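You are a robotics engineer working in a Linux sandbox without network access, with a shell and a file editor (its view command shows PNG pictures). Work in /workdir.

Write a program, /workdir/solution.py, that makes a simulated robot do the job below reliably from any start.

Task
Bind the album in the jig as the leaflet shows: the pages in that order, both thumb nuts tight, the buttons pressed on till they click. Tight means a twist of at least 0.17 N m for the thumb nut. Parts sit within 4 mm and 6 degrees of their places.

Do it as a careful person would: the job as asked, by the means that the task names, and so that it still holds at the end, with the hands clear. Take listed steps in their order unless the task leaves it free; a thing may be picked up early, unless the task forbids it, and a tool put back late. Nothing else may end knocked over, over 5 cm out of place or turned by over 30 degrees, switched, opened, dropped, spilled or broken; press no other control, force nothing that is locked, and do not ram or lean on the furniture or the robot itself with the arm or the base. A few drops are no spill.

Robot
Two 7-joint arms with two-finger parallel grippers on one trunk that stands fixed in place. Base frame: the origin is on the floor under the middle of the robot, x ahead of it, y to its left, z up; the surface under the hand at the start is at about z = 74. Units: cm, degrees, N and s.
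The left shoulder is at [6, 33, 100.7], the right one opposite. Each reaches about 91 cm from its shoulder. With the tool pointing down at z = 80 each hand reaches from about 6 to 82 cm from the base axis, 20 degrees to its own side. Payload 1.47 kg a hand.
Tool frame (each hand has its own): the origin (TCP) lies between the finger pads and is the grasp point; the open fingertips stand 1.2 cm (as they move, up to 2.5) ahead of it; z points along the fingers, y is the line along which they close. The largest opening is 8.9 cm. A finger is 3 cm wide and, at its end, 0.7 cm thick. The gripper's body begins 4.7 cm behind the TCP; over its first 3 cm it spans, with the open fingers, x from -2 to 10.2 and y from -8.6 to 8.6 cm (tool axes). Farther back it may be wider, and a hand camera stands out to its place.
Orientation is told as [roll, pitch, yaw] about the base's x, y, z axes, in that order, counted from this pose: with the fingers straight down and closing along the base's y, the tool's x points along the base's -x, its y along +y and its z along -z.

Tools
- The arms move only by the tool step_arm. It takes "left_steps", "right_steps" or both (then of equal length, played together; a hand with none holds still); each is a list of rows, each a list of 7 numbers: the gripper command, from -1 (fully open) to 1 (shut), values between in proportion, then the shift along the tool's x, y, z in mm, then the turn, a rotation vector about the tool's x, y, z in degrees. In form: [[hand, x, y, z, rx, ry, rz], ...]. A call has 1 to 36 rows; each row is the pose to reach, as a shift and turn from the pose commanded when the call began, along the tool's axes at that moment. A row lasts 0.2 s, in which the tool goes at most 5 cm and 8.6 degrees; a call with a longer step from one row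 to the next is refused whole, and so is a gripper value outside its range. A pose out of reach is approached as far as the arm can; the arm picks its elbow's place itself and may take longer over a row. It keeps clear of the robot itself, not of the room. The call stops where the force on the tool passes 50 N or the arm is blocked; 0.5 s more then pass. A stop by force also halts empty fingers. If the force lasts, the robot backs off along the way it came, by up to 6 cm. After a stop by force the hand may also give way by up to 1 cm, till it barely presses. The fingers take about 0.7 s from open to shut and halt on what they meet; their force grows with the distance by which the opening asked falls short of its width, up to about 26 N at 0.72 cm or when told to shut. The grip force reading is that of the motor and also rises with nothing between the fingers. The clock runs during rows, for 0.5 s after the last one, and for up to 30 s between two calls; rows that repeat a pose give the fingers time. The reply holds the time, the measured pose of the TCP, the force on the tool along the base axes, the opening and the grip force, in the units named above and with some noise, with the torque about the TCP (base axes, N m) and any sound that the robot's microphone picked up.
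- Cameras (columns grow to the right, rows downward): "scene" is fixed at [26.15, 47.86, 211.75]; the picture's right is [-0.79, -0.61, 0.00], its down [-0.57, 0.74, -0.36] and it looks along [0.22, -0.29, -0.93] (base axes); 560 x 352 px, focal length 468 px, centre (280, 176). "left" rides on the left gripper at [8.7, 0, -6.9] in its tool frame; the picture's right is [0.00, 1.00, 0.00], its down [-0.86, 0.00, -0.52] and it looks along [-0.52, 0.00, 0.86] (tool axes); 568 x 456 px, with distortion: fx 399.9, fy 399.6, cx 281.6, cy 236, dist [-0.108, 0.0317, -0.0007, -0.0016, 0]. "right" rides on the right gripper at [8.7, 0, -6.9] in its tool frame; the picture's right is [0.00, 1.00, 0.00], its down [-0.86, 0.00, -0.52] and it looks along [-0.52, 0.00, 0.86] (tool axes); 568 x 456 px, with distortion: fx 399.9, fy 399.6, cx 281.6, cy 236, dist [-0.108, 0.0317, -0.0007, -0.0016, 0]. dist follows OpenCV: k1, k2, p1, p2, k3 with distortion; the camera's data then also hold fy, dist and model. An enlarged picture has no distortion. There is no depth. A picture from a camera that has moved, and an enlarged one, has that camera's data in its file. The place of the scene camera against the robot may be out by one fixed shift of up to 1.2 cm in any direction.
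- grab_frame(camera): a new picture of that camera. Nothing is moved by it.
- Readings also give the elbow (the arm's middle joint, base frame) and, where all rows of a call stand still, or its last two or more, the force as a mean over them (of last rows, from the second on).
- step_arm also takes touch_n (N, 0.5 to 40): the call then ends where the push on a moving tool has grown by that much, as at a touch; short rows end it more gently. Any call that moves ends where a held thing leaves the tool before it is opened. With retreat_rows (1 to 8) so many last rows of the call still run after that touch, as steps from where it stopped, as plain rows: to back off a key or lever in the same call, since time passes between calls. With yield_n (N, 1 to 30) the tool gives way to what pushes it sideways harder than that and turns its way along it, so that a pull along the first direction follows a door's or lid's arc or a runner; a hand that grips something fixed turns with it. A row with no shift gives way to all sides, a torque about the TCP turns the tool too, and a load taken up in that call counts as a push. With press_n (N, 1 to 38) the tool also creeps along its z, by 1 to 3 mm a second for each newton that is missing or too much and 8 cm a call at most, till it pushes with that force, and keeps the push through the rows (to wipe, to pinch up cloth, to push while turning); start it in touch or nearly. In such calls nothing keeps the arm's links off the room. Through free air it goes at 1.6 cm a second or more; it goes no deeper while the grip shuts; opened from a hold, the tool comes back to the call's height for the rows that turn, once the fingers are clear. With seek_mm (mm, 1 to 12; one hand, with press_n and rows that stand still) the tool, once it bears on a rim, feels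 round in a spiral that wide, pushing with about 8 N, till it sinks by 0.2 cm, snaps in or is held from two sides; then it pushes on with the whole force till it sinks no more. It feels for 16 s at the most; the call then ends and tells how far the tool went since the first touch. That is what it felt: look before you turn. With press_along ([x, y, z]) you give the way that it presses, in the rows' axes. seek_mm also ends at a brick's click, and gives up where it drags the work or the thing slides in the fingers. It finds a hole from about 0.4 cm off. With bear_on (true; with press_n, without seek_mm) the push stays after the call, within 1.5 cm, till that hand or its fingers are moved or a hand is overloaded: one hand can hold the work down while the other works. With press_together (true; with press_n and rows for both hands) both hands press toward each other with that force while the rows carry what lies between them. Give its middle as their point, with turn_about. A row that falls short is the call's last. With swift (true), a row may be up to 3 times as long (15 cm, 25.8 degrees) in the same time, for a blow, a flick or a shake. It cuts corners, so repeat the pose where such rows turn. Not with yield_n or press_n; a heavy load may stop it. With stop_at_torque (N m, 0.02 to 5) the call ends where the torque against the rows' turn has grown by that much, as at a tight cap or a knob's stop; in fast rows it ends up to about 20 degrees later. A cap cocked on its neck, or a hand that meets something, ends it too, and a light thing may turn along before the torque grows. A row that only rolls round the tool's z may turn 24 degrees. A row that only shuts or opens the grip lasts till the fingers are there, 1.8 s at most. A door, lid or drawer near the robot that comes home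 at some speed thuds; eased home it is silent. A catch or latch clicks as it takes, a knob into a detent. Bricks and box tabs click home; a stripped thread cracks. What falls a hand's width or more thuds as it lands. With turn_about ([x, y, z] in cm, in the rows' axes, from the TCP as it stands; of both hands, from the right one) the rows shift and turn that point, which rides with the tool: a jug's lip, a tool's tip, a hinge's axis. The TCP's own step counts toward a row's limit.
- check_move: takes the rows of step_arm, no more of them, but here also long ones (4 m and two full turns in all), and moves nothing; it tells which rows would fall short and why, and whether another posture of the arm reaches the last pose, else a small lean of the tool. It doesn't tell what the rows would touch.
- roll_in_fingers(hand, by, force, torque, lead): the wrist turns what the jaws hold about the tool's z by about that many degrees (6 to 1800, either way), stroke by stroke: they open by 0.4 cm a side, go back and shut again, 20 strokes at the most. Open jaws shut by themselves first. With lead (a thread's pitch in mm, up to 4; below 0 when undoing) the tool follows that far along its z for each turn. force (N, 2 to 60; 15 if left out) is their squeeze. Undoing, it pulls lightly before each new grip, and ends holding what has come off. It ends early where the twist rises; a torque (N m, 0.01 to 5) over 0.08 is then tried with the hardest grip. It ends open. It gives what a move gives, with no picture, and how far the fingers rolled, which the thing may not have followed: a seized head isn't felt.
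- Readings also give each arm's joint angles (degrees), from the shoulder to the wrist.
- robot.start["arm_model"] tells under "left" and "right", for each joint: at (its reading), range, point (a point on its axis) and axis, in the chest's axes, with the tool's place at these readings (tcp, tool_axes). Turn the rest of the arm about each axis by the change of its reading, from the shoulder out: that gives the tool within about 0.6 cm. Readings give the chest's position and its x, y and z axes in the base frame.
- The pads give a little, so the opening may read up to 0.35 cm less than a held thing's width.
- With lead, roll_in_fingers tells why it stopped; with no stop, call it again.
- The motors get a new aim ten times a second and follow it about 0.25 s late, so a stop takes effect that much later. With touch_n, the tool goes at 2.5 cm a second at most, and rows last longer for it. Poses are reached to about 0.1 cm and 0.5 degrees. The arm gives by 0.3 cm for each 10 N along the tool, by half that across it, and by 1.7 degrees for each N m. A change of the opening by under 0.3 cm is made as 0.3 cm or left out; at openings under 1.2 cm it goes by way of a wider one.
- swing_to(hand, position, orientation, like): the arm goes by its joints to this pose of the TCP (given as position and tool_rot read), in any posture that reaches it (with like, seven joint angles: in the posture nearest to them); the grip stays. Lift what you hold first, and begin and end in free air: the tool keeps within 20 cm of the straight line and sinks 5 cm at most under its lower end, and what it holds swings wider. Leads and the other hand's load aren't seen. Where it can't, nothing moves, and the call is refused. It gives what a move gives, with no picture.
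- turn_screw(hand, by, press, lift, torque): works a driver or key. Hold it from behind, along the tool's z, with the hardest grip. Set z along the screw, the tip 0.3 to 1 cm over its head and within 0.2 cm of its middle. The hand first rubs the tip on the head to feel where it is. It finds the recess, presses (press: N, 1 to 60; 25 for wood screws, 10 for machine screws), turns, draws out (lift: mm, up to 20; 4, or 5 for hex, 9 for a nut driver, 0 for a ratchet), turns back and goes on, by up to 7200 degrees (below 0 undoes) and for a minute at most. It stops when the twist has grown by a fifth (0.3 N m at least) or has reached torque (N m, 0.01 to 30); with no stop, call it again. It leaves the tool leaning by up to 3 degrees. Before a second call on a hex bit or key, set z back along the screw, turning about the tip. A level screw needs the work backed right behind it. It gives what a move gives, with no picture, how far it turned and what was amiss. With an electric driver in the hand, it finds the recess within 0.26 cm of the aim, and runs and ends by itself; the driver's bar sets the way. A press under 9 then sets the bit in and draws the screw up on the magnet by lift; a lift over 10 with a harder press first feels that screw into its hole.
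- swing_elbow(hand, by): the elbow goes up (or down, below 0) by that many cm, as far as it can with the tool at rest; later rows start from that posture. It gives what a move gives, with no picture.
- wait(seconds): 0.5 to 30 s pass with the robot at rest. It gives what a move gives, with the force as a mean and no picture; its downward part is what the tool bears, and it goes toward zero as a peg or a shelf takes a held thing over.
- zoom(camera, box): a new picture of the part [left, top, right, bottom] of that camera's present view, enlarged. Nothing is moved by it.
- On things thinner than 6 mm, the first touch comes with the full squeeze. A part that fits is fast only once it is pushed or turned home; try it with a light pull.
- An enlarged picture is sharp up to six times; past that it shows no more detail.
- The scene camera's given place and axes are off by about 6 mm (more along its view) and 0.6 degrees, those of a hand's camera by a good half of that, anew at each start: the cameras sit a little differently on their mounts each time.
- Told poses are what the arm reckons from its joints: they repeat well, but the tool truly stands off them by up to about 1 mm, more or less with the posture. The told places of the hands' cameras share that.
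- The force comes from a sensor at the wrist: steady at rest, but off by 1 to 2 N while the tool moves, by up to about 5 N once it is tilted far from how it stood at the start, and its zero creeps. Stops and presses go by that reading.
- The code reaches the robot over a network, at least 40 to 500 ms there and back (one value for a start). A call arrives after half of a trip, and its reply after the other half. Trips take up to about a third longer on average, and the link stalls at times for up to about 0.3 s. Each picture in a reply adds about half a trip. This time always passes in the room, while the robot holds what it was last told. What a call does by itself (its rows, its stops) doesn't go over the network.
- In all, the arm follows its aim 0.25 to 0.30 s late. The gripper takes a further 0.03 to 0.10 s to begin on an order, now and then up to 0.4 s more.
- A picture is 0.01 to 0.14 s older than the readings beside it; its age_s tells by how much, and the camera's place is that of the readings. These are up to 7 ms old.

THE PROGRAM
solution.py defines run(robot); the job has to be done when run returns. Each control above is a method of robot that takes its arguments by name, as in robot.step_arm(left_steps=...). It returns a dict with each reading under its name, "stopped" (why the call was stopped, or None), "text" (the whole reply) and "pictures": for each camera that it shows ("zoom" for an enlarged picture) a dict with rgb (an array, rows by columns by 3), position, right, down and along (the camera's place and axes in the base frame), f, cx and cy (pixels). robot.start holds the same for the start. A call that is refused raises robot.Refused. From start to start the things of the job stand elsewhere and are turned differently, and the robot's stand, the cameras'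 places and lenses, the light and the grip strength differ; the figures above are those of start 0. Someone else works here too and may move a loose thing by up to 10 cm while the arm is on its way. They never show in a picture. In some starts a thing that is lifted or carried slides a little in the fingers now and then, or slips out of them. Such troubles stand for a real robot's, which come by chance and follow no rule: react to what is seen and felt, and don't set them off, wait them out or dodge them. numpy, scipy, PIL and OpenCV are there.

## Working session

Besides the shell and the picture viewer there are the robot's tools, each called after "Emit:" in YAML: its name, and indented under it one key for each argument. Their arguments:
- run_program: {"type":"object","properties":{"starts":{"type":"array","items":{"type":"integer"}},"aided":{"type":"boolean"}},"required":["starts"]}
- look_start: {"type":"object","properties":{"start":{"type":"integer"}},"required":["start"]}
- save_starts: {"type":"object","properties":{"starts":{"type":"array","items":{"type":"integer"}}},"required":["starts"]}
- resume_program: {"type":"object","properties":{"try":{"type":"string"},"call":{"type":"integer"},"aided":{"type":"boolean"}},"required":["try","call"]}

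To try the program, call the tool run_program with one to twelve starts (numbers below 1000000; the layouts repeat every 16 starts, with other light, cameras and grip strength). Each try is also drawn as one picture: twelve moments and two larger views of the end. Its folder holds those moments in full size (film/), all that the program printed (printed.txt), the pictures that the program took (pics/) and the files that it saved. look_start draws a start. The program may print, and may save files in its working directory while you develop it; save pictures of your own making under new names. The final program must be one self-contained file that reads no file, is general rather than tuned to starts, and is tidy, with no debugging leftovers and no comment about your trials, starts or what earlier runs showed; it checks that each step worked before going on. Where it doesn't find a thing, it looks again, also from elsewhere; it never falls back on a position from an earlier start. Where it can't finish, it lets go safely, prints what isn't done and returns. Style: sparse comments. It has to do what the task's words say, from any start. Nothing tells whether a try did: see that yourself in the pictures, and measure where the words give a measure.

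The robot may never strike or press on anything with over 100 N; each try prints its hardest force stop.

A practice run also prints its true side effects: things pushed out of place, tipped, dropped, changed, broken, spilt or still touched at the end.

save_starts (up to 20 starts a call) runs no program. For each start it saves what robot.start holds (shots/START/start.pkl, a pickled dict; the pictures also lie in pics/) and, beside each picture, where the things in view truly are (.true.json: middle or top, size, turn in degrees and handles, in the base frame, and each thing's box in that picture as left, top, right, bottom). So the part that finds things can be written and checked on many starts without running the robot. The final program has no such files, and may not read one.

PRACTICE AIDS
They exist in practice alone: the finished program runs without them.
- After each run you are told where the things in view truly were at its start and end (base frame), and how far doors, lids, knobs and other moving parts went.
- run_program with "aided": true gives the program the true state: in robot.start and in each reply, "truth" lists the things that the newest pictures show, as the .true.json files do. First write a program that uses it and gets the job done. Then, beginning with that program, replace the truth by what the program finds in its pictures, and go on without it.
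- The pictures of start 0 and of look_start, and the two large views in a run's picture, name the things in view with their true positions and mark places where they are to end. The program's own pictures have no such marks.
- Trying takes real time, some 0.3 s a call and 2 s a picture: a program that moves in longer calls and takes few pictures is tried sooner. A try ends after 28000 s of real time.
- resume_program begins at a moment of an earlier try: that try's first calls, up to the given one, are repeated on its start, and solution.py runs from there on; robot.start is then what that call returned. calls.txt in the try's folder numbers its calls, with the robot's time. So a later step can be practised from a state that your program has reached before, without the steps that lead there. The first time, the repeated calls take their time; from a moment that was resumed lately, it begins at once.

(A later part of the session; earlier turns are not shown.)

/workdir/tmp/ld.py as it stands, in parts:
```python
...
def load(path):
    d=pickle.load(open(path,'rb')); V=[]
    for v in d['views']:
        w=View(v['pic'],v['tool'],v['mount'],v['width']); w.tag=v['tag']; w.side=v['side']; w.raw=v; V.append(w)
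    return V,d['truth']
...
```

View /workdir/tmp/a.png

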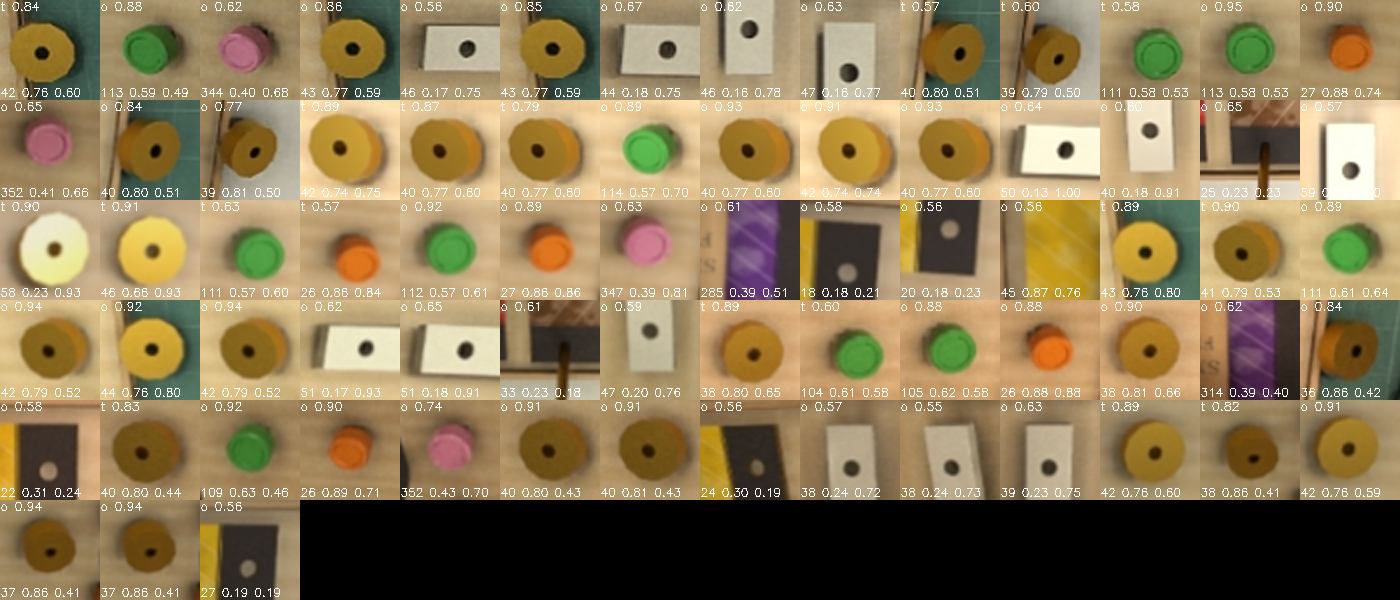

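```bash
cd /workdir && ls -la . src tmp runs && cat src/a_head.py src/c_arm.py
```

```text
.:
total 64
drwxr-xr-x  9 agent agent 4096 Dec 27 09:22 .
drwxr-xr-x 22 root  root  4096 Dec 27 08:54 ..
-rw-r--r--  1 agent agent 1744 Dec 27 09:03 base.py
drwxr-xr-x  2 agent agent 4096 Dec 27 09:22 data
-rw-r--r--  1 agent agent 2004 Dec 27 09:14 exp.py
-rw-r--r--  1 agent agent 5589 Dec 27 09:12 geo.py
drwxr-xr-x  2 agent agent 4096 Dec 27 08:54 pics
drwxr-xr-x 14 agent agent 4096 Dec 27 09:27 runs
drwxr-xr-x 18 agent agent 4096 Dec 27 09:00 shots
-rw-r--r--  1 agent agent 8221 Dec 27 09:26 solution.py
drwxr-xr-x  2 agent agent 4096 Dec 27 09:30 src
drwxr-xr-x  3 agent agent 4096 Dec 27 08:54 start0
drwxr-xr-x  2 agent agent 4096 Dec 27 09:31 tmp

runs:
total 56
drwxr-xr-x 14 agent agent 4096 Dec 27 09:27 .
drwxr-xr-x  9 agent agent 4096 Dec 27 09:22 ..
drwxr-xr-x  3 agent agent 4096 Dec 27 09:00 002_start1
drwxr-xr-x  4 agent agent 4096 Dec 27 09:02 003_start2
drwxr-xr-x  4 agent agent 4096 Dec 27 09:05 004_start7
drwxr-xr-x  4 agent agent 4096 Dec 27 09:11 005_start7
drwxr-xr-x  4 agent agent 4096 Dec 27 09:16 006_start7
drwxr-xr-x  4 agent agent 4096 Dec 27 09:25 007_start7
drwxr-xr-x  4 agent agent 4096 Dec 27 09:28 008_start0
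drwxr-xr-x  4 agent agent 4096 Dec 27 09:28 008_start11
drwxr-xr-x  4 agent agent 4096 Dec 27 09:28 008_start13
drwxr-xr-x  4 agent agent 4096 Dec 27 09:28 008_start18
drwxr-xr-x  4 agent agent 4096 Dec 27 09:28 008_start5
drwxr-xr-x  4 agent agent 4096 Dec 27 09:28 008_start9

src:
total 36
drwxr-xr-x 2 agent agent  4096 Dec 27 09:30 .
drwxr-xr-x 9 agent agent  4096 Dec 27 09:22 ..
-rw-r--r-- 1 agent agent  1630 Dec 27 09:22 a_head.py
-rw-r--r-- 1 agent agent 14074 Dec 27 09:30 b_vision.py
-rw-r--r-- 1 agent agent  4891 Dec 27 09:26 c_arm.py

tmp:
total 15684
drwxr-xr-x 2 agent agent    4096 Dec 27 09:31 .
drwxr-xr-x 9 agent agent    4096 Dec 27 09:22 ..
-rw-r--r-- 1 agent agent  965556 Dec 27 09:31 a.png
-rw-r--r-- 1 agent agent 1869981 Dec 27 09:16 b.png
-rw-r--r-- 1 agent agent   43198 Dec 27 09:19 calL.pkl
-rw-r--r-- 1 agent agent 1363915 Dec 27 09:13 calL.png
-rw-r--r-- 1 agent agent   56006 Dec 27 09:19 calR.pkl
-rw-r--r-- 1 agent agent 1290435 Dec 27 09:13 calR.png
-rw-r--r-- 1 agent agent    1700 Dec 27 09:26 exp.py
-rw-r--r-- 1 agent agent    1168 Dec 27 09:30 ld.py
-rw-r--r-- 1 agent agent     578 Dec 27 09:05 m.py
-rw-r--r-- 1 agent agent     824 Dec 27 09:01 mont.py
-rw-r--r-- 1 agent agent  341380 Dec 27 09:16 p00.png
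-rw-r--r-- 1 agent agent  325282 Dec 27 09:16 p01.png
-rw-r--r-- 1 agent agent  330169 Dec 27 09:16 p02.png
-rw-r--r-- 1 agent agent  315627 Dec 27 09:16 p03.png
-rw-r--r-- 1 agent agent  388838 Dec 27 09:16 p04.png
-rw-r--r-- 1 agent agent  394274 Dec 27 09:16 p05.png
-rw-r--r-- 1 agent agent  375151 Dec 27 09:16 p06.png
-rw-r--r-- 1 agent agent  354479 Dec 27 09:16 p07.png
-rw-r--r-- 1 agent agent  368562 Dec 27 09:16 p08.png
-rw-r--r-- 1 agent agent  386273 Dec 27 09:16 p09.png
-rw-r--r-- 1 agent agent  359817 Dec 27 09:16 p10.png
-rw-r--r-- 1 agent agent  376778 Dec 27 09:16 p11.png
-rw-r--r-- 1 agent agent  245579 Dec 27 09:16 p12.png
-rw-r--r-- 1 agent agent  251674 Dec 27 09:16 p13.png
-rw-r--r-- 1 agent agent  237489 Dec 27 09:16 p14.png
-rw-r--r-- 1 agent agent 2697168 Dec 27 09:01 scenes0.png
-rw-r--r-- 1 agent agent 2638777 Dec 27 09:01 scenes1.png
-rw-r--r-- 1 agent agent     671 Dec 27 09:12 t1.py
-rw-r--r-- 1 agent agent     245 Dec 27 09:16 t2.py
-rw-r--r-- 1 agent agent     946 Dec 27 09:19 t3.py
-rw-r--r-- 1 agent agent    1043 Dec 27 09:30 t4.py
-rw-r--r-- 1 agent agent     951 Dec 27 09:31 t5.py
"""Binds the post-bound album in its jig. Lengths are in cm, angles in degrees, poses are 4 x 4."""
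import cv2
import numpy as np
from scipy import fft, ndimage
from scipy.optimize import least_squares
from scipy.spatial.transform import Rotation

DOWN = np.diag([-1.0, 1.0, -1.0, 1.0])


# Poses

def shift(x=0.0, y=0.0, z=0.0):
    T = np.eye(4)
    T[:3, 3] = x, y, z
    return T


def turn(x=0.0, y=0.0, z=0.0):
    T = np.eye(4)
    T[:3, :3] = cv2.Rodrigues(np.radians(np.array([x, y, z], float)))[0]
    return T


def flat(x, y, z, yaw=0.0):
    return shift(x, y, z) @ turn(z=yaw)


def nudged(T, d):
    """T shifted by d[:3] and turned about its own origin by d[3:], both along the base axes."""
    return shift(*(T[:3, 3] + d[:3])) @ turn(*d[3:]) @ shift(*-T[:3, 3]) @ T


def offset(A, B):
    """The d for which nudged(A, d) is B."""
    spin = Rotation.from_matrix(B[:3, :3] @ A[:3, :3].T).as_rotvec(degrees=True)
    return np.r_[B[:3, 3] - A[:3, 3], spin]


def apply(T, points):
    return np.asarray(points, float) @ T[:3, :3].T + T[:3, 3]


def inv(T):
    return np.linalg.inv(T)


def wrap(angle, period=360.0):
    return (angle + period / 2) % period - period / 2


def yaw_of(T):
    return np.degrees(np.arctan2(T[1, 0] - T[0, 1], T[0, 0] + T[1, 1]))


def tilt_of(T):
    return np.degrees(np.arccos(np.clip(T[2, 2], -1, 1)))


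def lean_of(T):
    return offset(flat(0, 0, 0, yaw_of(T)), T)[3:]


def gap(A, B):
    return np.hypot(*(A[:2, 3] - B[:2, 3]))


def fingertip(opening):
    """How far the fingertips stand ahead of the TCP."""
    return np.sqrt(5.25 ** 2 - (opening / 2 - 1) ** 2) - 2.72


# Arms

class Slipped(Exception):
    """The held part has left the fingers."""


class Arm:
    def __init__(self, robot, side):
        self.robot, self.side = robot, side
        self.read(robot.start)
        self.aim = self.pose
        self.span = self.width
        self.opening = self.span
        self.holding = False
        picture = robot.start['pictures'][side]
        camera = shift(*picture['position'])
        axes = np.array([picture['right'], picture['down'], picture['along']]).T
        camera[:3, :3] = Rotation.from_matrix(axes).as_matrix()
        self.mount = inv(self.pose) @ camera
        model = robot.start['arm_model'][side]
        points, tcp = np.array(model['point']), np.array(model['tcp'])
        axis = np.array(model['tool_axes'])[2]
        self.shoulder = np.array(robot.start['chest position']) + points[0] @ np.array(robot.start['chest axes'])
        self.length = np.linalg.norm(points[3] - points[0]) + np.linalg.norm(points[4] - points[3])
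        self.wrist = abs((tcp - points[4]) @ axis), np.linalg.norm(np.cross(tcp - points[4], axis))
        self.sense = np.sign(np.dot(model['axis'][6], -axis))

    def read(self, reply):
        rotation = np.eye(4)
        rotation[:3, :3] = Rotation.from_euler('xyz', reply[self.side + '_tool_rot'], degrees=True).as_matrix()
        self.pose = shift(*reply[self.side + '_position']) @ rotation @ DOWN
        self.width = reply[self.side + '_width']
        self.force = np.array(reply[self.side + '_ft_force'])
        self.joints = reply[self.side + '_joint angles']
        self.reply = reply
        return reply

    def slack(self, T):
        """How much of the arm's length is left over at this pose."""
        v = T[:3, 3] - self.wrist[0] * T[:3, 2] - self.shoulder
        along = v @ T[:3, 2]
        return self.length - np.hypot(along, np.linalg.norm(v - along * T[:3, 2]) - self.wrist[1])

    def bearing(self, T):
        return np.degrees(np.arctan2(T[1, 3] - self.shoulder[1], T[0, 3] - self.shoulder[0]))

    def winding(self, T):
        """About the angle of the last joint at this pose."""
        return wrap(yaw_of(T @ DOWN) - self.bearing(T) - 180)

    def within_reach(self, T, slack=0.6):
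        towards = turn(z=self.bearing(T))[:3, 0]
        for _ in range(200):
            if self.slack(T) >= slack:
                break
            T = shift(*(-0.2 * towards)) @ T
        return T

    def line(self, A, B, step, spin):
        a, b = A @ DOWN, B @ DOWN
        d = B[:3, 3] - A[:3, 3]
        lean = lean_of(b) - lean_of(a)
        n = int(np.ceil(max(np.linalg.norm(d) / step, (abs(spin) + np.linalg.norm(lean)) / 8.0, 1)))
        return [shift(*(A[:3, 3] + d * k)) @ turn(*(lean_of(a) + lean * k)) @ turn(z=yaw_of(a) + spin * k) @ DOWN
                for k in np.arange(1, n + 1) / n]

    def spin_to(self, A, B):
        """The turn from A to B that keeps the last joint off its ends."""
        joint = self.sense * self.joints[6]
        now = joint + wrap(self.winding(A) - joint)
        short = wrap(self.winding(B) - now)
        if abs(now + short) < 190 and abs(short) < 45:
            return wrap(yaw_of(B @ DOWN) - yaw_of(A @ DOWN))
        return self.winding(B) - now + self.bearing(B) - self.bearing(A)

    def play(self, poses, **options):
        grip = float(np.clip(1 - 2 * self.opening / self.span, -1, 1))
        for first in range(0, len(poses), 20):
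            part = poses[first:first + 20]
            rows = [[grip] + (offset(np.eye(4), inv(self.aim) @ T) * [10, 10, 10, 1, 1, 1]).tolist() for T in part]
            reply = self.read(self.robot.step_arm(**{self.side + '_steps': rows}, **options))
            self.aim = part[-1]
            miss = np.abs(offset(self.aim, self.pose))
            if reply['stopped'] or 'press_n' in options or miss[:3].max() > 0.35 or miss[3:].max() > 1.5:
                self.aim = self.pose
            if reply['stopped']:
                break
        return reply

    def go(self, T, step=3.5, **options):
        spin = wrap(yaw_of(T @ DOWN) - yaw_of(self.aim @ DOWN))
        return self.play(self.line(self.aim, T, step, spin), **options)

    def set_opening(self, opening):
        self.opening = opening
        return self.play([self.aim])

    def travel(self, T, height):
        """Up to the height, across and down to T."""
        over = [self.within_reach(shift(z=max(0, height - P[2, 3])) @ P) for P in (self.aim, T)]
        poses = self.line(self.aim, over[0], 3.5, 0) if over[0][2, 3] > self.aim[2, 3] else []
        start = poses[-1] if poses else self.aim
        poses += self.line(start, over[1], 4.0, self.spin_to(start, over[1]))
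        self.play(poses + self.line(over[1], T, 3.0, 0))

    def look(self):
        picture = self.robot.grab_frame(camera=self.side)['pictures'][self.side]
        return View(picture, self.pose, self.mount, self.width)
```

```bash
cd /workdir && cat src/b_vision.py && cat tmp/ld.py && cat tmp/m.py
```

```text
# The kit. Each part's origin is the middle of its underside; a sheet's spine lies towards its -x.

TRAY, STAND, JIG_PLATE = 0.6, 1.2, 0.6
BLOCK = 0.7
POST_X, POST_Y, POST_TOP, POST_RADIUS = -5.9, 3.0, 6.4, 0.25
STUD_X = 4.5


def segment(a, b, pitch=0.25):
    a, b = np.array(a, float), np.array(b, float)
    length = np.linalg.norm(b - a)
    n = max(1, int(length / pitch))
    points = a + np.outer((np.arange(n) + 0.5) / n, b - a)
    return np.hstack([points, np.tile((b - a) / length, (n, 1))])


def arc(x, y, z, radius, middle=0.0, sweep=360.0, pitch=0.15):
    n = max(3, int(np.radians(sweep) * radius / pitch))
    a = np.radians(middle + sweep * ((np.arange(n) + 0.5) / n - 0.5))
    c, s = np.cos(a), np.sin(a)
    return np.column_stack([x + radius * c, y + radius * s, np.full(n, z), -s, c, np.zeros(n)])


def box(x0, x1, y0, y1, z0, z1, eye):
    """Edges of the top, and the foot of each side that the eye sees clearly."""
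    corners = np.array([[x0, y0], [x1, y0], [x1, y1], [x0, y1]])
    edges = []
    for a, b in zip(corners, np.roll(corners, -1, 0)):
        edges.append(segment([*a, z1], [*b, z1]))
        outward = np.array([b[1] - a[1], a[0] - b[0]]) / np.linalg.norm(b - a)
        if eye is not None and (eye[:2] - a) @ outward > 0.08 * (eye[2] - z1):
            edges.append(segment([*a, z0], [*b, z0]))
    return edges


def drum(x, y, radius, z0, z1, eye, pitch=0.15):
    """The outline that an upright cylinder adds to its top: two flanks and the near foot."""
    if eye is None or np.hypot(eye[0] - x, eye[1] - y) < radius + 0.05 * eye[2]:
        return []
    facing = np.degrees(np.arctan2(eye[1] - y, eye[0] - x))
    half = np.degrees(np.arccos(radius / np.hypot(eye[0] - x, eye[1] - y)))
    flanks = [(x + radius * np.cos(a), y + radius * np.sin(a)) for a in np.radians([facing - half, facing + half])]
    return [arc(x, y, z0, radius, facing, 2 * half, pitch)] + [segment([*p, z0], [*p, z1], pitch) for p in flanks]


class Part:
    """A kind of part: its edges as seen from an eye (rows of point and direction), and its colour."""
    period = 360.0

    def __init__(self, name, hue=None):
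        self.name, self.hue = name, hue


class Sheet(Part):
    radius = 8.5
    patch = np.array([[x, y, 0.3] for x in np.arange(-4.2, 6.6, 0.5) for y in (-4.2, -3.9, 3.9, 4.2)])
    spine = np.array([[x, y, 0.3] for x in (-6.6, -6.0, -5.2) for y in np.arange(-2.0, 2.1, 0.5)])

    def __init__(self, name, hue, thickness, block=(1.8, 2.1, 3.3), holes=True):
        super().__init__(name, hue)
        self.thickness, self.block, self.holes = thickness, block, holes
        self.height = thickness + BLOCK

    def edges(self, eye=None):
        t, (x, dx, dy) = self.thickness, self.block
        edges = box(-7, 7, -4.7, 4.7, 0, t, eye) + box(x - dx, x + dx, -dy, dy, t, t + BLOCK, eye)
        edges.append(segment([-4.7, -4.7, t], [-4.7, 4.7, t], 0.15))
        if self.holes and eye is not None:
            edges += [arc(POST_X, y, t, 0.325) for y in (-POST_Y, POST_Y)]
        return np.vstack(edges)

    def looks_right(self, view, T):
        hue, saturation, _ = view.colour(apply(T, self.patch))
        spine = view.colour(apply(T, self.spine))
        nearest = min(SHEETS, key=lambda sheet: abs(wrap(sheet.hue - hue)))
        return nearest is self and saturation > 0.3 and not spine[1] > 0.75 * saturation


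class Spacer(Part):
    radius, height, period = 4.8, 0.7, 180.0
    patch = np.array([[x, y, 0.7] for x in np.arange(-2.2, 2.3, 0.4) for y in (-0.5, 0, 0.5)])

    def edges(self, eye=None):
        holes = [arc(x, 0, 0.7, 0.33, pitch=0.1) for x in (-POST_Y, POST_Y)]
        return np.vstack(box(-4.7, 4.7, -0.9, 0.9, 0, 0.7, eye) + holes)

    def looks_right(self, view, T):
        _, saturation, value = view.colour(apply(T, self.patch))
        holes = [view.colour(apply(T, arc(x, 0, 0.7, 0.12)[:, :3]))[2] for x in (-POST_Y, POST_Y)]
        return saturation < 0.45 and np.fmin(*holes) < 0.8 * value


class Nut(Part):
    radius, height, period = 1.255, 1.3, 0.0

    def edges(self, eye=None):
        top = [arc(0, 0, 1.3, self.radius), arc(0, 0, 1.3, 0.275, pitch=0.08)]
        return np.vstack(top + drum(0, 0, self.radius, 0, 1.3, eye))

    def looks_right(self, view, T):
        hue, saturation, value = view.colour(apply(T, arc(0, 0, 1.3, 0.75)[:, :3]))
        hole = view.colour(apply(T, arc(0, 0, 1.3, 0.08)[:, :3]))[2]
        return abs(wrap(hue - self.hue)) < 22 and saturation > 0.45 and hole < 0.8 * value


class Button(Part):
    radius, height, period = 1.0, 0.9, 0.0

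    def edges(self, eye=None):
        if eye is None:
            return arc(0, 0, 0.6, self.radius, pitch=0.1)
        facing = np.degrees(np.arctan2(eye[1], eye[0]))
        far_rim = arc(0, 0, 0.85, 0.96, facing + 180, 180, 0.1)
        return np.vstack([far_rim] + (drum(0, 0, self.radius, 0, 0.8, eye, 0.1) or [arc(0, 0, 0.8, 1.0, facing, 180, 0.1)]))

    def looks_right(self, view, T):
        hue, saturation, _ = view.colour(apply(T, arc(0, 0, 0.85, 0.5)[:, :3]))
        return abs(wrap(hue - self.hue)) < 25 and saturation > 0.15


class Jig(Part):
    radius, period = 11.5, 180.0

    def edges(self, eye=None):
        edges = box(-9.2, 9.2, -6.9, 6.9, 0, JIG_PLATE, eye)
        for sx in (-1, 1):
            for sy in (-1, 1):
                outline = np.array([[5.1, 4.95], [5.1, 5.65], [7.95, 5.65], [7.95, 2.8], [7.25, 2.8], [7.25, 4.95], [5.1, 4.95]]) * [sx, sy]
                edges += [segment([*a, 1.45], [*b, 1.45]) for a, b in zip(outline, outline[1:])]
        return np.vstack(edges)

    def looks_right(self, view, T):
        corners = [[x * sx, y * sy, 1.45] for x, y in ((5.8, 5.35), (6.6, 5.35), (7.65, 4.6), (7.65, 3.6))
                   for sx in (-1, 1) for sy in (-1, 1)]
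        hue, saturation, _ = view.colour(apply(T, corners))
        return abs(wrap(hue - self.hue)) < 25 and saturation > 0.35


BACK = Sheet('brown back cover', 22, 0.4, holes=False)
FRONT = Sheet('purple front cover', 285, 0.4, block=(-0.8, 1.9, 3.0))
PAGES = [Sheet(colour + ' page', hue, 0.2) for colour, hue in (('yellow', 48), ('teal', 178), ('red', 357), ('blue', 212))]
SHEETS = [BACK] + PAGES + [FRONT]
SPACER, NUT, JIG = Spacer('spacer strip'), Nut('thumb nut', 42), Jig('jig', 42)
BUTTONS = [Button(colour + ' button', hue) for colour, hue in (('orange', 22), ('green', 112), ('pink', 342))]


# Seeing

def edge_field(rgb):
    """Edge directions as doubled angles; the length is near 1 on a clean edge and 0 on a plain face."""
    image = np.log(cv2.GaussianBlur(rgb, (0, 0), 0.8) + 30)
    gx, gy = (cv2.Sobel(image, cv2.CV_32F, dx, 1 - dx, scale=1 / 8) for dx in (1, 0))
    xx, yy, xy = ((a * b).sum(2) for a, b in ((gx, gx), (gy, gy), (gx, gy)))
    return (xx - yy + 2j * xy) / (xx + yy + 0.04 ** 2)


class View:
    """A hand camera's picture with the camera's pose and a mask of what the fingers leave free."""

    def __init__(self, picture, tool, mount, opening):
        self.rgb = picture['rgb'].astype(np.float32)
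        self.tool, self.camera = tool, tool @ mount
        self.focal = np.array([picture['f'], picture.get('fy', picture['f'])])
        self.middle = np.array([picture['cx'], picture['cy']])
        self.dist = picture.get('dist', np.zeros(5))
        self.free = np.ones(self.rgb.shape[:2], np.uint8)
        self.free[[0, 1, -2, -1]] = self.free[:, [0, 1, -2, -1]] = 0
        tip, y = fingertip(opening), opening / 2
        finger = [[x, y + dy, tip + dz] for x in (-1.8, 1.8) for dy, dz in ((-0.15, 0.1), (1.0, 0.1), (-0.15, -4), (2.2, -4))]
        for side in (-1, 1):
            outline = cv2.convexHull(self.project(apply(tool, np.array(finger) * [1, side, 1])).astype(np.int32))
            cv2.fillConvexPoly(self.free, outline, 0)

    def project(self, points):
        q = (points - self.camera[:3, 3]) @ self.camera[:3, :3]
        x, y = (np.clip(q[..., k] / np.maximum(q[..., 2], 0.1), -1.5, 1.5) for k in (0, 1))
        k1, k2, p1, p2, k3 = self.dist
        r = x * x + y * y
        a = 1 + r * (k1 + r * (k2 + r * k3))
        u, v = x * a + 2 * p1 * x * y + p2 * (r + 2 * x * x), y * a + p1 * (r + 2 * y * y) + 2 * p2 * x * y
        return np.stack([u, v], -1) * self.focal + self.middle

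    def sample(self, image, pixels):
        maps = pixels.reshape(len(pixels), -1, 2).astype(np.float32)
        return cv2.remap(image, maps, None, cv2.INTER_LINEAR).reshape(pixels.shape[:-1] + image.shape[2:])

    def colour(self, points):
        """Hue, saturation and value of the median colour at these points; nan where none is in sight."""
        pixels = self.project(points)
        seen = self.sample(self.free, pixels) > 0
        if not seen.any():
            return np.full(3, np.nan)
        median = np.median(self.sample(self.rgb, pixels)[seen], 0) / 255
        return cv2.cvtColor(np.float32([[median]]), cv2.COLOR_RGB2HSV)[0, 0]

    def from_above(self, xs, ys, z):
        """The picture on a level grid (rows along y), and where it is valid."""
        pixels = self.project(np.stack([*np.meshgrid(xs, ys), np.full((len(ys), len(xs)), z)], -1))
        scale = (xs[1] - xs[0]) * self.focal[0] / (self.camera[2, 3] - z)
        image = cv2.GaussianBlur(self.rgb, (0, 0), 0.3 * scale) if scale > 1.5 else self.rgb
        return self.sample(image, pixels), cv2.erode(self.sample(self.free, pixels), np.ones((5, 5), np.uint8))

    def project_edges(self, edges, T):
        points = apply(T, edges[:, :3])
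        pixels = self.project(points)
        along = self.project(points + 0.01 * edges[:, 3:] @ T[:3, :3].T) - pixels
        along /= np.linalg.norm(along, axis=1, keepdims=True) + 1e-9
        return pixels, along, along[:, ::-1] * [1, -1]

    def slopes(self, pixels, across, along, steps):
        """Relative colour change across each edge, at these distances from it."""
        grid = (pixels[:, None, None] + across[:, None, None] * steps[:, None, None]
                + along[:, None, None] * np.array([-1.2, 0, 1.2])[:, None])
        a, b = (self.sample(self.rgb, grid + s * across[:, None, None]).mean(2) for s in (-0.8, 0.8))
        free = self.sample(self.free, grid).min(2)
        return free * np.linalg.norm((a - b) / ((a + b).mean(1, keepdims=True) / 2 + 30), axis=2)

    def eye(self, T):
        return apply(inv(T), self.camera[:3, 3])

    def support(self, part, T):
        """The share of the part's visible edges that the picture bears out, and the share in sight."""
        pixels, along, across = self.project_edges(part.edges(self.eye(T)), T)
        seen = self.sample(self.free, pixels) > 0
        if seen.sum() < 8:
            return 0.0, 0.0
        steps = np.array([-0.5, 0.5])
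        a, b = (self.slopes(pixels[seen], p[seen], q[seen], steps).max(1) ** 2 for p, q in ((across, along), (along, across)))
        return np.mean((a - b) / (a + b + 0.06 ** 2)), seen.mean()


def candidates(view, part, middle, radius, z, yaws=None, count=1):
    """The level poses around a point at which the part's top edges match the picture best."""
    cell = 0.1 if part.radius < 2 else 0.2
    n = fft.next_fast_len(int(2 * (radius + part.radius) / cell) + 2)
    xs, ys = (c + (np.arange(n) - n // 2) * cell for c in middle[:2])
    edges = part.edges()
    layers = []
    for level in np.unique(edges[:, 2]):
        image, valid = view.from_above(xs, ys, z + level)
        layers.append((edges[edges[:, 2] == level], fft.fft2((edge_field(image) * valid).astype(np.complex64))))
    if yaws is None:
        yaws = np.arange(0, max(part.period, 1), 3.0)
    best, best_yaw = np.full((n, n), -1.0), np.zeros((n, n))
    for yaw in yaws:
        total = 0
        for layer, field in layers:
            spin = np.exp(1j * np.radians(yaw))
            p, t = (layer[:, 0] + 1j * layer[:, 1]) * spin / cell, (layer[:, 3] + 1j * layer[:, 4]) * spin
            template = np.zeros((n, n), np.complex64)
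            np.add.at(template, (np.rint(p.imag).astype(int), np.rint(p.real).astype(int)), -t * t)
            total = total + field * fft.fft2(template).conj()
        score = fft.ifft2(total).real / len(edges)
        best_yaw[score > best] = yaw
        best = np.maximum(best, score)
    best[np.hypot(*np.meshgrid(xs - middle[0], ys - middle[1])) > radius] = -1
    peaks = np.argwhere((best == ndimage.maximum_filter(best, int(1.2 / cell) | 1)) & (best > 0.12))
    peaks = sorted(map(tuple, peaks), key=lambda at: -best[at])[:count]
    return [flat(xs[j], ys[i], z, best_yaw[i, j]) for i, j in peaks]


def fit(views, part, T, freedom, reach=0.3):
    """Pulls the part's edges onto the pictures' edges. freedom is the spread allowed about T."""
    prior, freedom = T, np.maximum(freedom, 1e-4)
    tiny = np.diag([0.01, 0.01, 0.01, 0.1, 0.1, 0.1])
    scale = views[0].focal[0] / np.linalg.norm(views[0].eye(T))
    steps = np.arange(-12, 12.1, 0.5)
    for widths in (np.linspace(np.clip(0.6 * reach * scale, 1.5, 5), 1.5, 8), [1.5, 1.3, 1.1, 1.0, 1.0], [1.0] * 6):
        jacobian, strength = [], []
        for view in views:
            edges = part.edges(view.eye(T))
            pixels, along, across = view.project_edges(edges, T)
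            moves = [((view.project(apply(nudged(T, d), edges[:, :3])) - pixels) * across).sum(1) / d.sum() for d in tiny]
            slope = view.slopes(pixels, across, along, steps) ** 2
            jacobian.append(np.column_stack(moves))
            strength.append(slope * (view.sample(view.free, pixels) > 0)[:, None])
        J, strength = np.vstack(jacobian), np.vstack(strength)
        d, so_far = np.zeros(6), offset(prior, T)
        for width in widths:
            bell = np.exp(-0.5 * ((steps - (J @ d)[:, None]) / width) ** 2)
            pull = strength * bell
            total = pull.sum(1) + 1e-9
            weight = total / (total + 0.06 ** 2 * bell.sum(1) + 1e-9)
            d = np.linalg.solve((J.T * weight) @ J + np.diag(freedom ** -2.0),
                                J.T @ (weight * (pull @ steps) / total) - so_far / freedom ** 2)
        T = nudged(T, d)
    return T
import sys,pickle,glob,time
exec(open('src/a_head.py').read()); exec(open('src/b_vision.py').read())
def load(path):
    d=pickle.load(open(path,'rb')); V=[]
    for v in d['views']:
        w=View(v['pic'],v['tool'],v['mount'],v['width']); w.tag=v['tag']; w.side=v['side']; w.raw=v; V.append(w)
    return V,d['truth']
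def overlay(view,items,scale=2,crop=None):
    im=cv2.resize(view.rgb.astype(np.uint8)[:,:,::-1],None,fx=scale,fy=scale,interpolation=cv2.INTER_CUBIC)
    allp=[]
    for part,T in items:
        px=view.project(apply(T,part.edges(view.eye(T))[:,:3])); ok=view.sample(view.free,px)>0
        for p in (px[ok]+.5)*scale-.5: cv2.circle(im,(int(p[0]*16),int(p[1]*16)),14,(255,0,255),-1,cv2.LINE_AA,4)
        allp.append(px[ok])
    if crop:
        c=(np.vstack(allp).mean(0)*scale).astype(int); im=cv2.getRectSubPix(im,crop,(float(c[0]),float(c[1])))
    return im
def tile(ims,cols,path):
    H=max(i.shape[0] for i in ims);W=max(i.shape[1] for i in ims); rows=(len(ims)+cols-1)//cols
    M=np.zeros((rows*H,cols*W,3),np.uint8)
    for k,i in enumerate(ims): M[k//cols*H:k//cols*H+i.shape[0],k%cols*W:k%cols*W+i.shape[1]]=i
    cv2.imwrite(path,M)
import cv2,numpy as np,sys,glob
out=sys.argv[1]; cols=int(sys.argv[2]); sc=float(sys.argv[3]); fs=sys.argv[4:]
ims=[]
for f in fs:
    im=cv2.imread(f)
    im=cv2.resize(im,None,fx=sc,fy=sc,interpolation=cv2.INTER_AREA if sc<1 else cv2.INTER_CUBIC)
    cv2.putText(im,f.split('/')[-1][:-4],(3,14),0,0.5,(0,255,255),1)
    ims.append(im)
H=max(i.shape[0] for i in ims);W=max(i.shape[1] for i in ims)
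rows=(len(ims)+cols-1)//cols
M=np.zeros((rows*H,cols*W,3),np.uint8)
for k,i in enumerate(ims): M[k//cols*H:k//cols*H+i.shape[0],k%cols*W:k%cols*W+i.shape[1]]=i
cv2.imwrite(out,M)
```

View /workdir/start0/pics/000_scene.png

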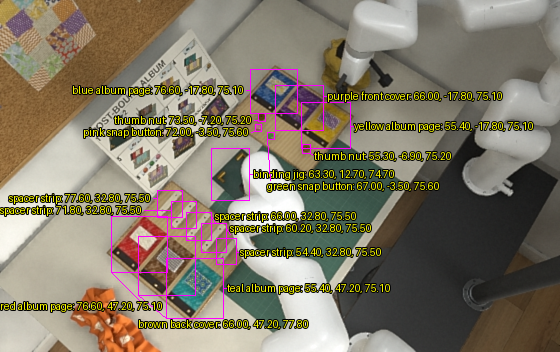

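```bash
cd /workdir && cat tmp/exp.py; cat tmp/t4.py tmp/t5.py; ls runs/008_start5 runs/008_start5/pics; cat runs/008_start5/calls.txt | head -60; python3 -c "
import pickle
d=pickle.load(open('runs/008_start5/data.pkl','rb'))
for t in d['truth']: print(t)
"; nproc; free -g
```

```text
import pickle, time
class View:
    def __init__(s, pic, tool, mount, width): s.d = dict(pic=pic, tool=tool, mount=mount, width=width)
def run(robot):
    t0 = time.time()
    L, R = Arm(robot, 'left'), Arm(robot, 'right')
    truth = robot.start['truth']
    things = truth if isinstance(truth, list) else truth.get('things', truth)
    out = []
    def shot(a, tag):
        d = a.look().d; d['tag'] = tag; d['side'] = a.side; out.append(d)
    def at(name): return [t for t in things if t['name'] == name]
    def over(a, c, yaw, z, pitch=0, ahead=None):
        T = flat(c[0], c[1], z, yaw) @ DOWN @ turn(y=pitch)
        cam = T @ a.mount
        hit = cam[:3, 3] + cam[:3, 2] * (75 - cam[2, 3]) / cam[2, 2]
        T = shift(c[0] - hit[0], c[1] - hit[1]) @ T
        a.travel(a.within_reach(T), 90)
    over(L, (60, 8), 0, 98, 12); shot(L, 'survey')
    j = at('binding jig')[0]
    over(L, j['centre'], 0, 88); shot(L, 'jig')
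    over(L, (62, 34), 90, 98, 12); shot(L, 'survey')
    c = at('brown back cover')[0]['centre']
    for yaw in (90, 180, 270):
        over(L, c, yaw, 91); shot(L, 'cal')
    over(R, (60, -18), 0, 98, 12); shot(R, 'survey')
    c = at('purple front cover')[0]['centre']
    for yaw in (270, 180, 90):
        over(R, c, yaw, 91); shot(R, 'cal')
    for n in at('thumb nut'):
        over(R, n['centre'], 90, 85); shot(R, 'nut')
    n = max(at('thumb nut'), key=lambda t: t['tilt'])
    over(R, n['centre'], 0, 85, -10); shot(R, 'nut')
    robot.zoom(camera='right', box=[202, 170, 362, 300])
    over(R, at('pink snap button')[0]['centre'], 0, 85); shot(R, 'button')
    pickle.dump(dict(views=out, truth=things), open('data.pkl', 'wb'))
    print(time.time() - t0)
exec(open('tmp/ld.py').read())
kinds=[(JIG,0,3),(PAGES[0],.6,8),(FRONT,.6,3),(SPACER,1.2,9),(NUT,.3,6),(BUTTONS[0],1.2,8)]
for s in (5,9):
    V,truth=load(f'runs/008_start{s}/data.pkl')
    for v in V:
        if v.tag!='survey': continue
        c=v.camera[:3,3]+v.camera[:3,2]*(75-v.camera[2,3])/v.camera[2,2]
        print('--',s,v.side)
        for part,dz,n in kinds:
            t=time.time(); out=[]
            for T in candidates(v,part,c,28,74+dz,count=n):
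                T=fit([v],part,T,[.5,.5,.5,0,0,3 if part.period else 0]); q,seen=v.support(part,T)
                fam=SHEETS if part in SHEETS else BUTTONS if part in BUTTONS else [part]
                ok=[p.name[:3] for p in fam if p.looks_right(v,T)]
                near=min(truth,key=lambda t:np.hypot(*(T[:2,3]-t['centre'][:2]))); dd=np.hypot(*(T[:2,3]-near['centre'][:2]))
                out.append('%s%.2f/%.1f%s'%(near['name'][:3]+':' if dd<1.2 else '',q,seen,'+'+','.join(ok) if ok else ''))
            print(part.name[:6],'%.1fs'%(time.time()-t),' '.join(out))
exec(open('tmp/ld.py').read())
ims=[]
for s in (5,9,11,0):
    V,truth=load(f'runs/008_start{s}/data.pkl')
    for v in V:
        if v.tag!='survey': continue
        c=v.camera[:3,3]+v.camera[:3,2]*(75-v.camera[2,3])/v.camera[2,2]
        for part,dz,n in [(NUT,.3,6),(BUTTONS[0],1.2,8)]:
            for T in candidates(v,part,c,28,74+dz,count=n):
                T=fit([v],part,T,[.5,.5,.3,0,0,0]); q,seen=v.support(part,T)
                if q<.55: continue
                h,sa,va=v.colour(apply(T,arc(0,0,part.height,.6)[:,:3]))
                px=v.project(apply(T,[[0,0,.6]]))[0]
                im=cv2.resize(cv2.getRectSubPix(v.rgb,(50,50),tuple(px)).astype(np.uint8)[:,:,::-1],None,fx=2,fy=2,interpolation=cv2.INTER_CUBIC)
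                cv2.putText(im,'%s %.2f'%(part.name[0],q),(0,10),0,.4,(255,255,255),1); cv2.putText(im,'%.0f %.2f %.2f'%(h,sa,va),(0,96),0,.38,(255,255,255),1)
                ims.append(im)
tile(ims,14,'tmp/a.png')
runs/008_start5:
calls.txt
data.pkl
film
film.png
pics
printed.txt
solution.py

runs/008_start5/pics:
000_left.json
000_left.png
000_right.json
000_right.png
000_scene.json
000_scene.png
002_left.json
002_left.png
004_left.json
004_left.png
007_left.json
007_left.png
009_left.json
009_left.png
012_left.json
012_left.png
014_left.json
014_left.png
017_right.json
017_right.png
019_right.json
019_right.png
022_right.json
022_right.png
024_right.json
024_right.png
027_right.json
027_right.png
029_right.json
029_right.png
033_right.json
033_right.png
035_zoom.json
035_zoom.png
037_right.json
037_right.png
1 1.9 s step_arm
2 2.3 s grab_frame
3 4.2 s step_arm
4 4.5 s grab_frame
5 8.7 s step_arm
6 9.1 s grab_frame
7 10.8 s step_arm
8 11.3 s grab_frame
9 15.0 s step_arm
10 15.4 s grab_frame
11 19.1 s step_arm
12 19.5 s grab_frame
13 21.6 s step_arm
14 22.0 s grab_frame
15 25.9 s step_arm
16 26.3 s grab_frame
17 30.0 s step_arm
18 30.5 s grab_frame
19 34.2 s step_arm
20 34.7 s grab_frame
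21 37.4 s step_arm
22 37.8 s grab_frame
23 40.3 s step_arm
24 40.7 s grab_frame
25 45.9 s step_arm
26 50.6 s step_arm
27 51.0 s grab_frame
28 51.5 s zoom
29 53.9 s step_arm
30 54.3 s grab_frame
{'name': 'binding jig', 'centre': [59.0, 3.5, 74.7], 'size': [18.4, 13.8, 1.5], 'yaw': -90.0, 'tilt': 0, 'foot_top_z': [74.0, 75.5]}
{'name': 'brown back cover', 'centre': [61.0, 37.2, 77.8], 'size': [14.0, 9.4, 6.4], 'yaw': -90.0, 'tilt': 0, 'foot_top_z': [74.6, 81.0]}
{'name': 'spacer strip', 'centre': [49.4, 22.8, 75.5], 'size': [1.8, 9.4, 0.7], 'yaw': 0.0, 'tilt': 0, 'foot_top_z': [75.2, 75.9]}
{'name': 'yellow album page', 'centre': [48.2, -28.1, 75.1], 'size': [14.0, 9.4, 0.9], 'yaw': -93.0, 'tilt': 0, 'foot_top_z': [74.6, 75.5]}
{'name': 'spacer strip', 'centre': [55.2, 22.8, 75.5], 'size': [1.8, 9.4, 0.7], 'yaw': 0.0, 'tilt': 0, 'foot_top_z': [75.2, 75.9]}
{'name': 'teal album page', 'centre': [50.4, 37.2, 75.1], 'size': [14.0, 9.4, 0.9], 'yaw': -90.0, 'tilt': 0, 'foot_top_z': [74.6, 75.5]}
{'name': 'spacer strip', 'centre': [61.0, 22.8, 75.5], 'size': [1.8, 9.4, 0.7], 'yaw': 0.0, 'tilt': 0, 'foot_top_z': [75.2, 75.9]}
{'name': 'red album page', 'centre': [71.6, 37.2, 75.1], 'size': [14.0, 9.4, 0.9], 'yaw': -90.0, 'tilt': 0, 'foot_top_z': [74.6, 75.5]}
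{'name': 'spacer strip', 'centre': [66.8, 22.8, 75.5], 'size': [1.8, 9.4, 0.7], 'yaw': 0.0, 'tilt': 0, 'foot_top_z': [75.2, 75.9]}
{'name': 'blue album page', 'centre': [69.4, -29.4, 75.1], 'size': [14.0, 9.4, 0.9], 'yaw': -93.0, 'tilt': 0, 'foot_top_z': [74.6, 75.5]}
{'name': 'spacer strip', 'centre': [72.6, 22.8, 75.5], 'size': [1.8, 9.4, 0.7], 'yaw': 0.0, 'tilt': 0, 'foot_top_z': [75.2, 75.9]}
{'name': 'purple front cover', 'centre': [58.8, -28.7, 75.1], 'size': [14.0, 9.4, 1.1], 'yaw': -93.0, 'tilt': 0, 'foot_top_z': [74.6, 75.7]}
{'name': 'thumb nut', 'centre': [65.0, -10.4, 74.9], 'size': [2.5, 2.5, 1.3], 'yaw': 148.0, 'tilt': 26, 'foot_top_z': [73.6, 76.2]}
{'name': 'thumb nut', 'centre': [55.9, -9.8, 74.9], 'size': [2.5, 2.5, 1.3], 'yaw': -81.0, 'tilt': 24, 'foot_top_z': [73.7, 76.1]}
{'name': 'pink snap button', 'centre': [65.6, -14.8, 75.6], 'size': [2.0, 1.9, 0.9], 'yaw': 87.0, 'tilt': 0, 'foot_top_z': [75.2, 76.1]}
{'name': 'green snap button', 'centre': [60.6, -14.5, 75.6], 'size': [2.0, 1.9, 0.9], 'yaw': 87.0, 'tilt': 0, 'foot_top_z': [75.2, 76.1]}
2
               total        used        free      shared  buff/cache   available
Mem:               3           0           3           0           0           3
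Swap:              0           0           0
```

```bash
cd /workdir && python3 tmp/m.py tmp/a.png 3 0.9 runs/008_start5/pics/002_left.png runs/008_start5/pics/004_left.png runs/008_start5/pics/007_left.png runs/008_start5/pics/009_left.png runs/008_start5/pics/017_right.png runs/008_start5/pics/027_right.png runs/008_start5/pics/033_right.png runs/008_start5/pics/037_right.png runs/008_start5/pics/012_left.png
```

```text
(no output)
```

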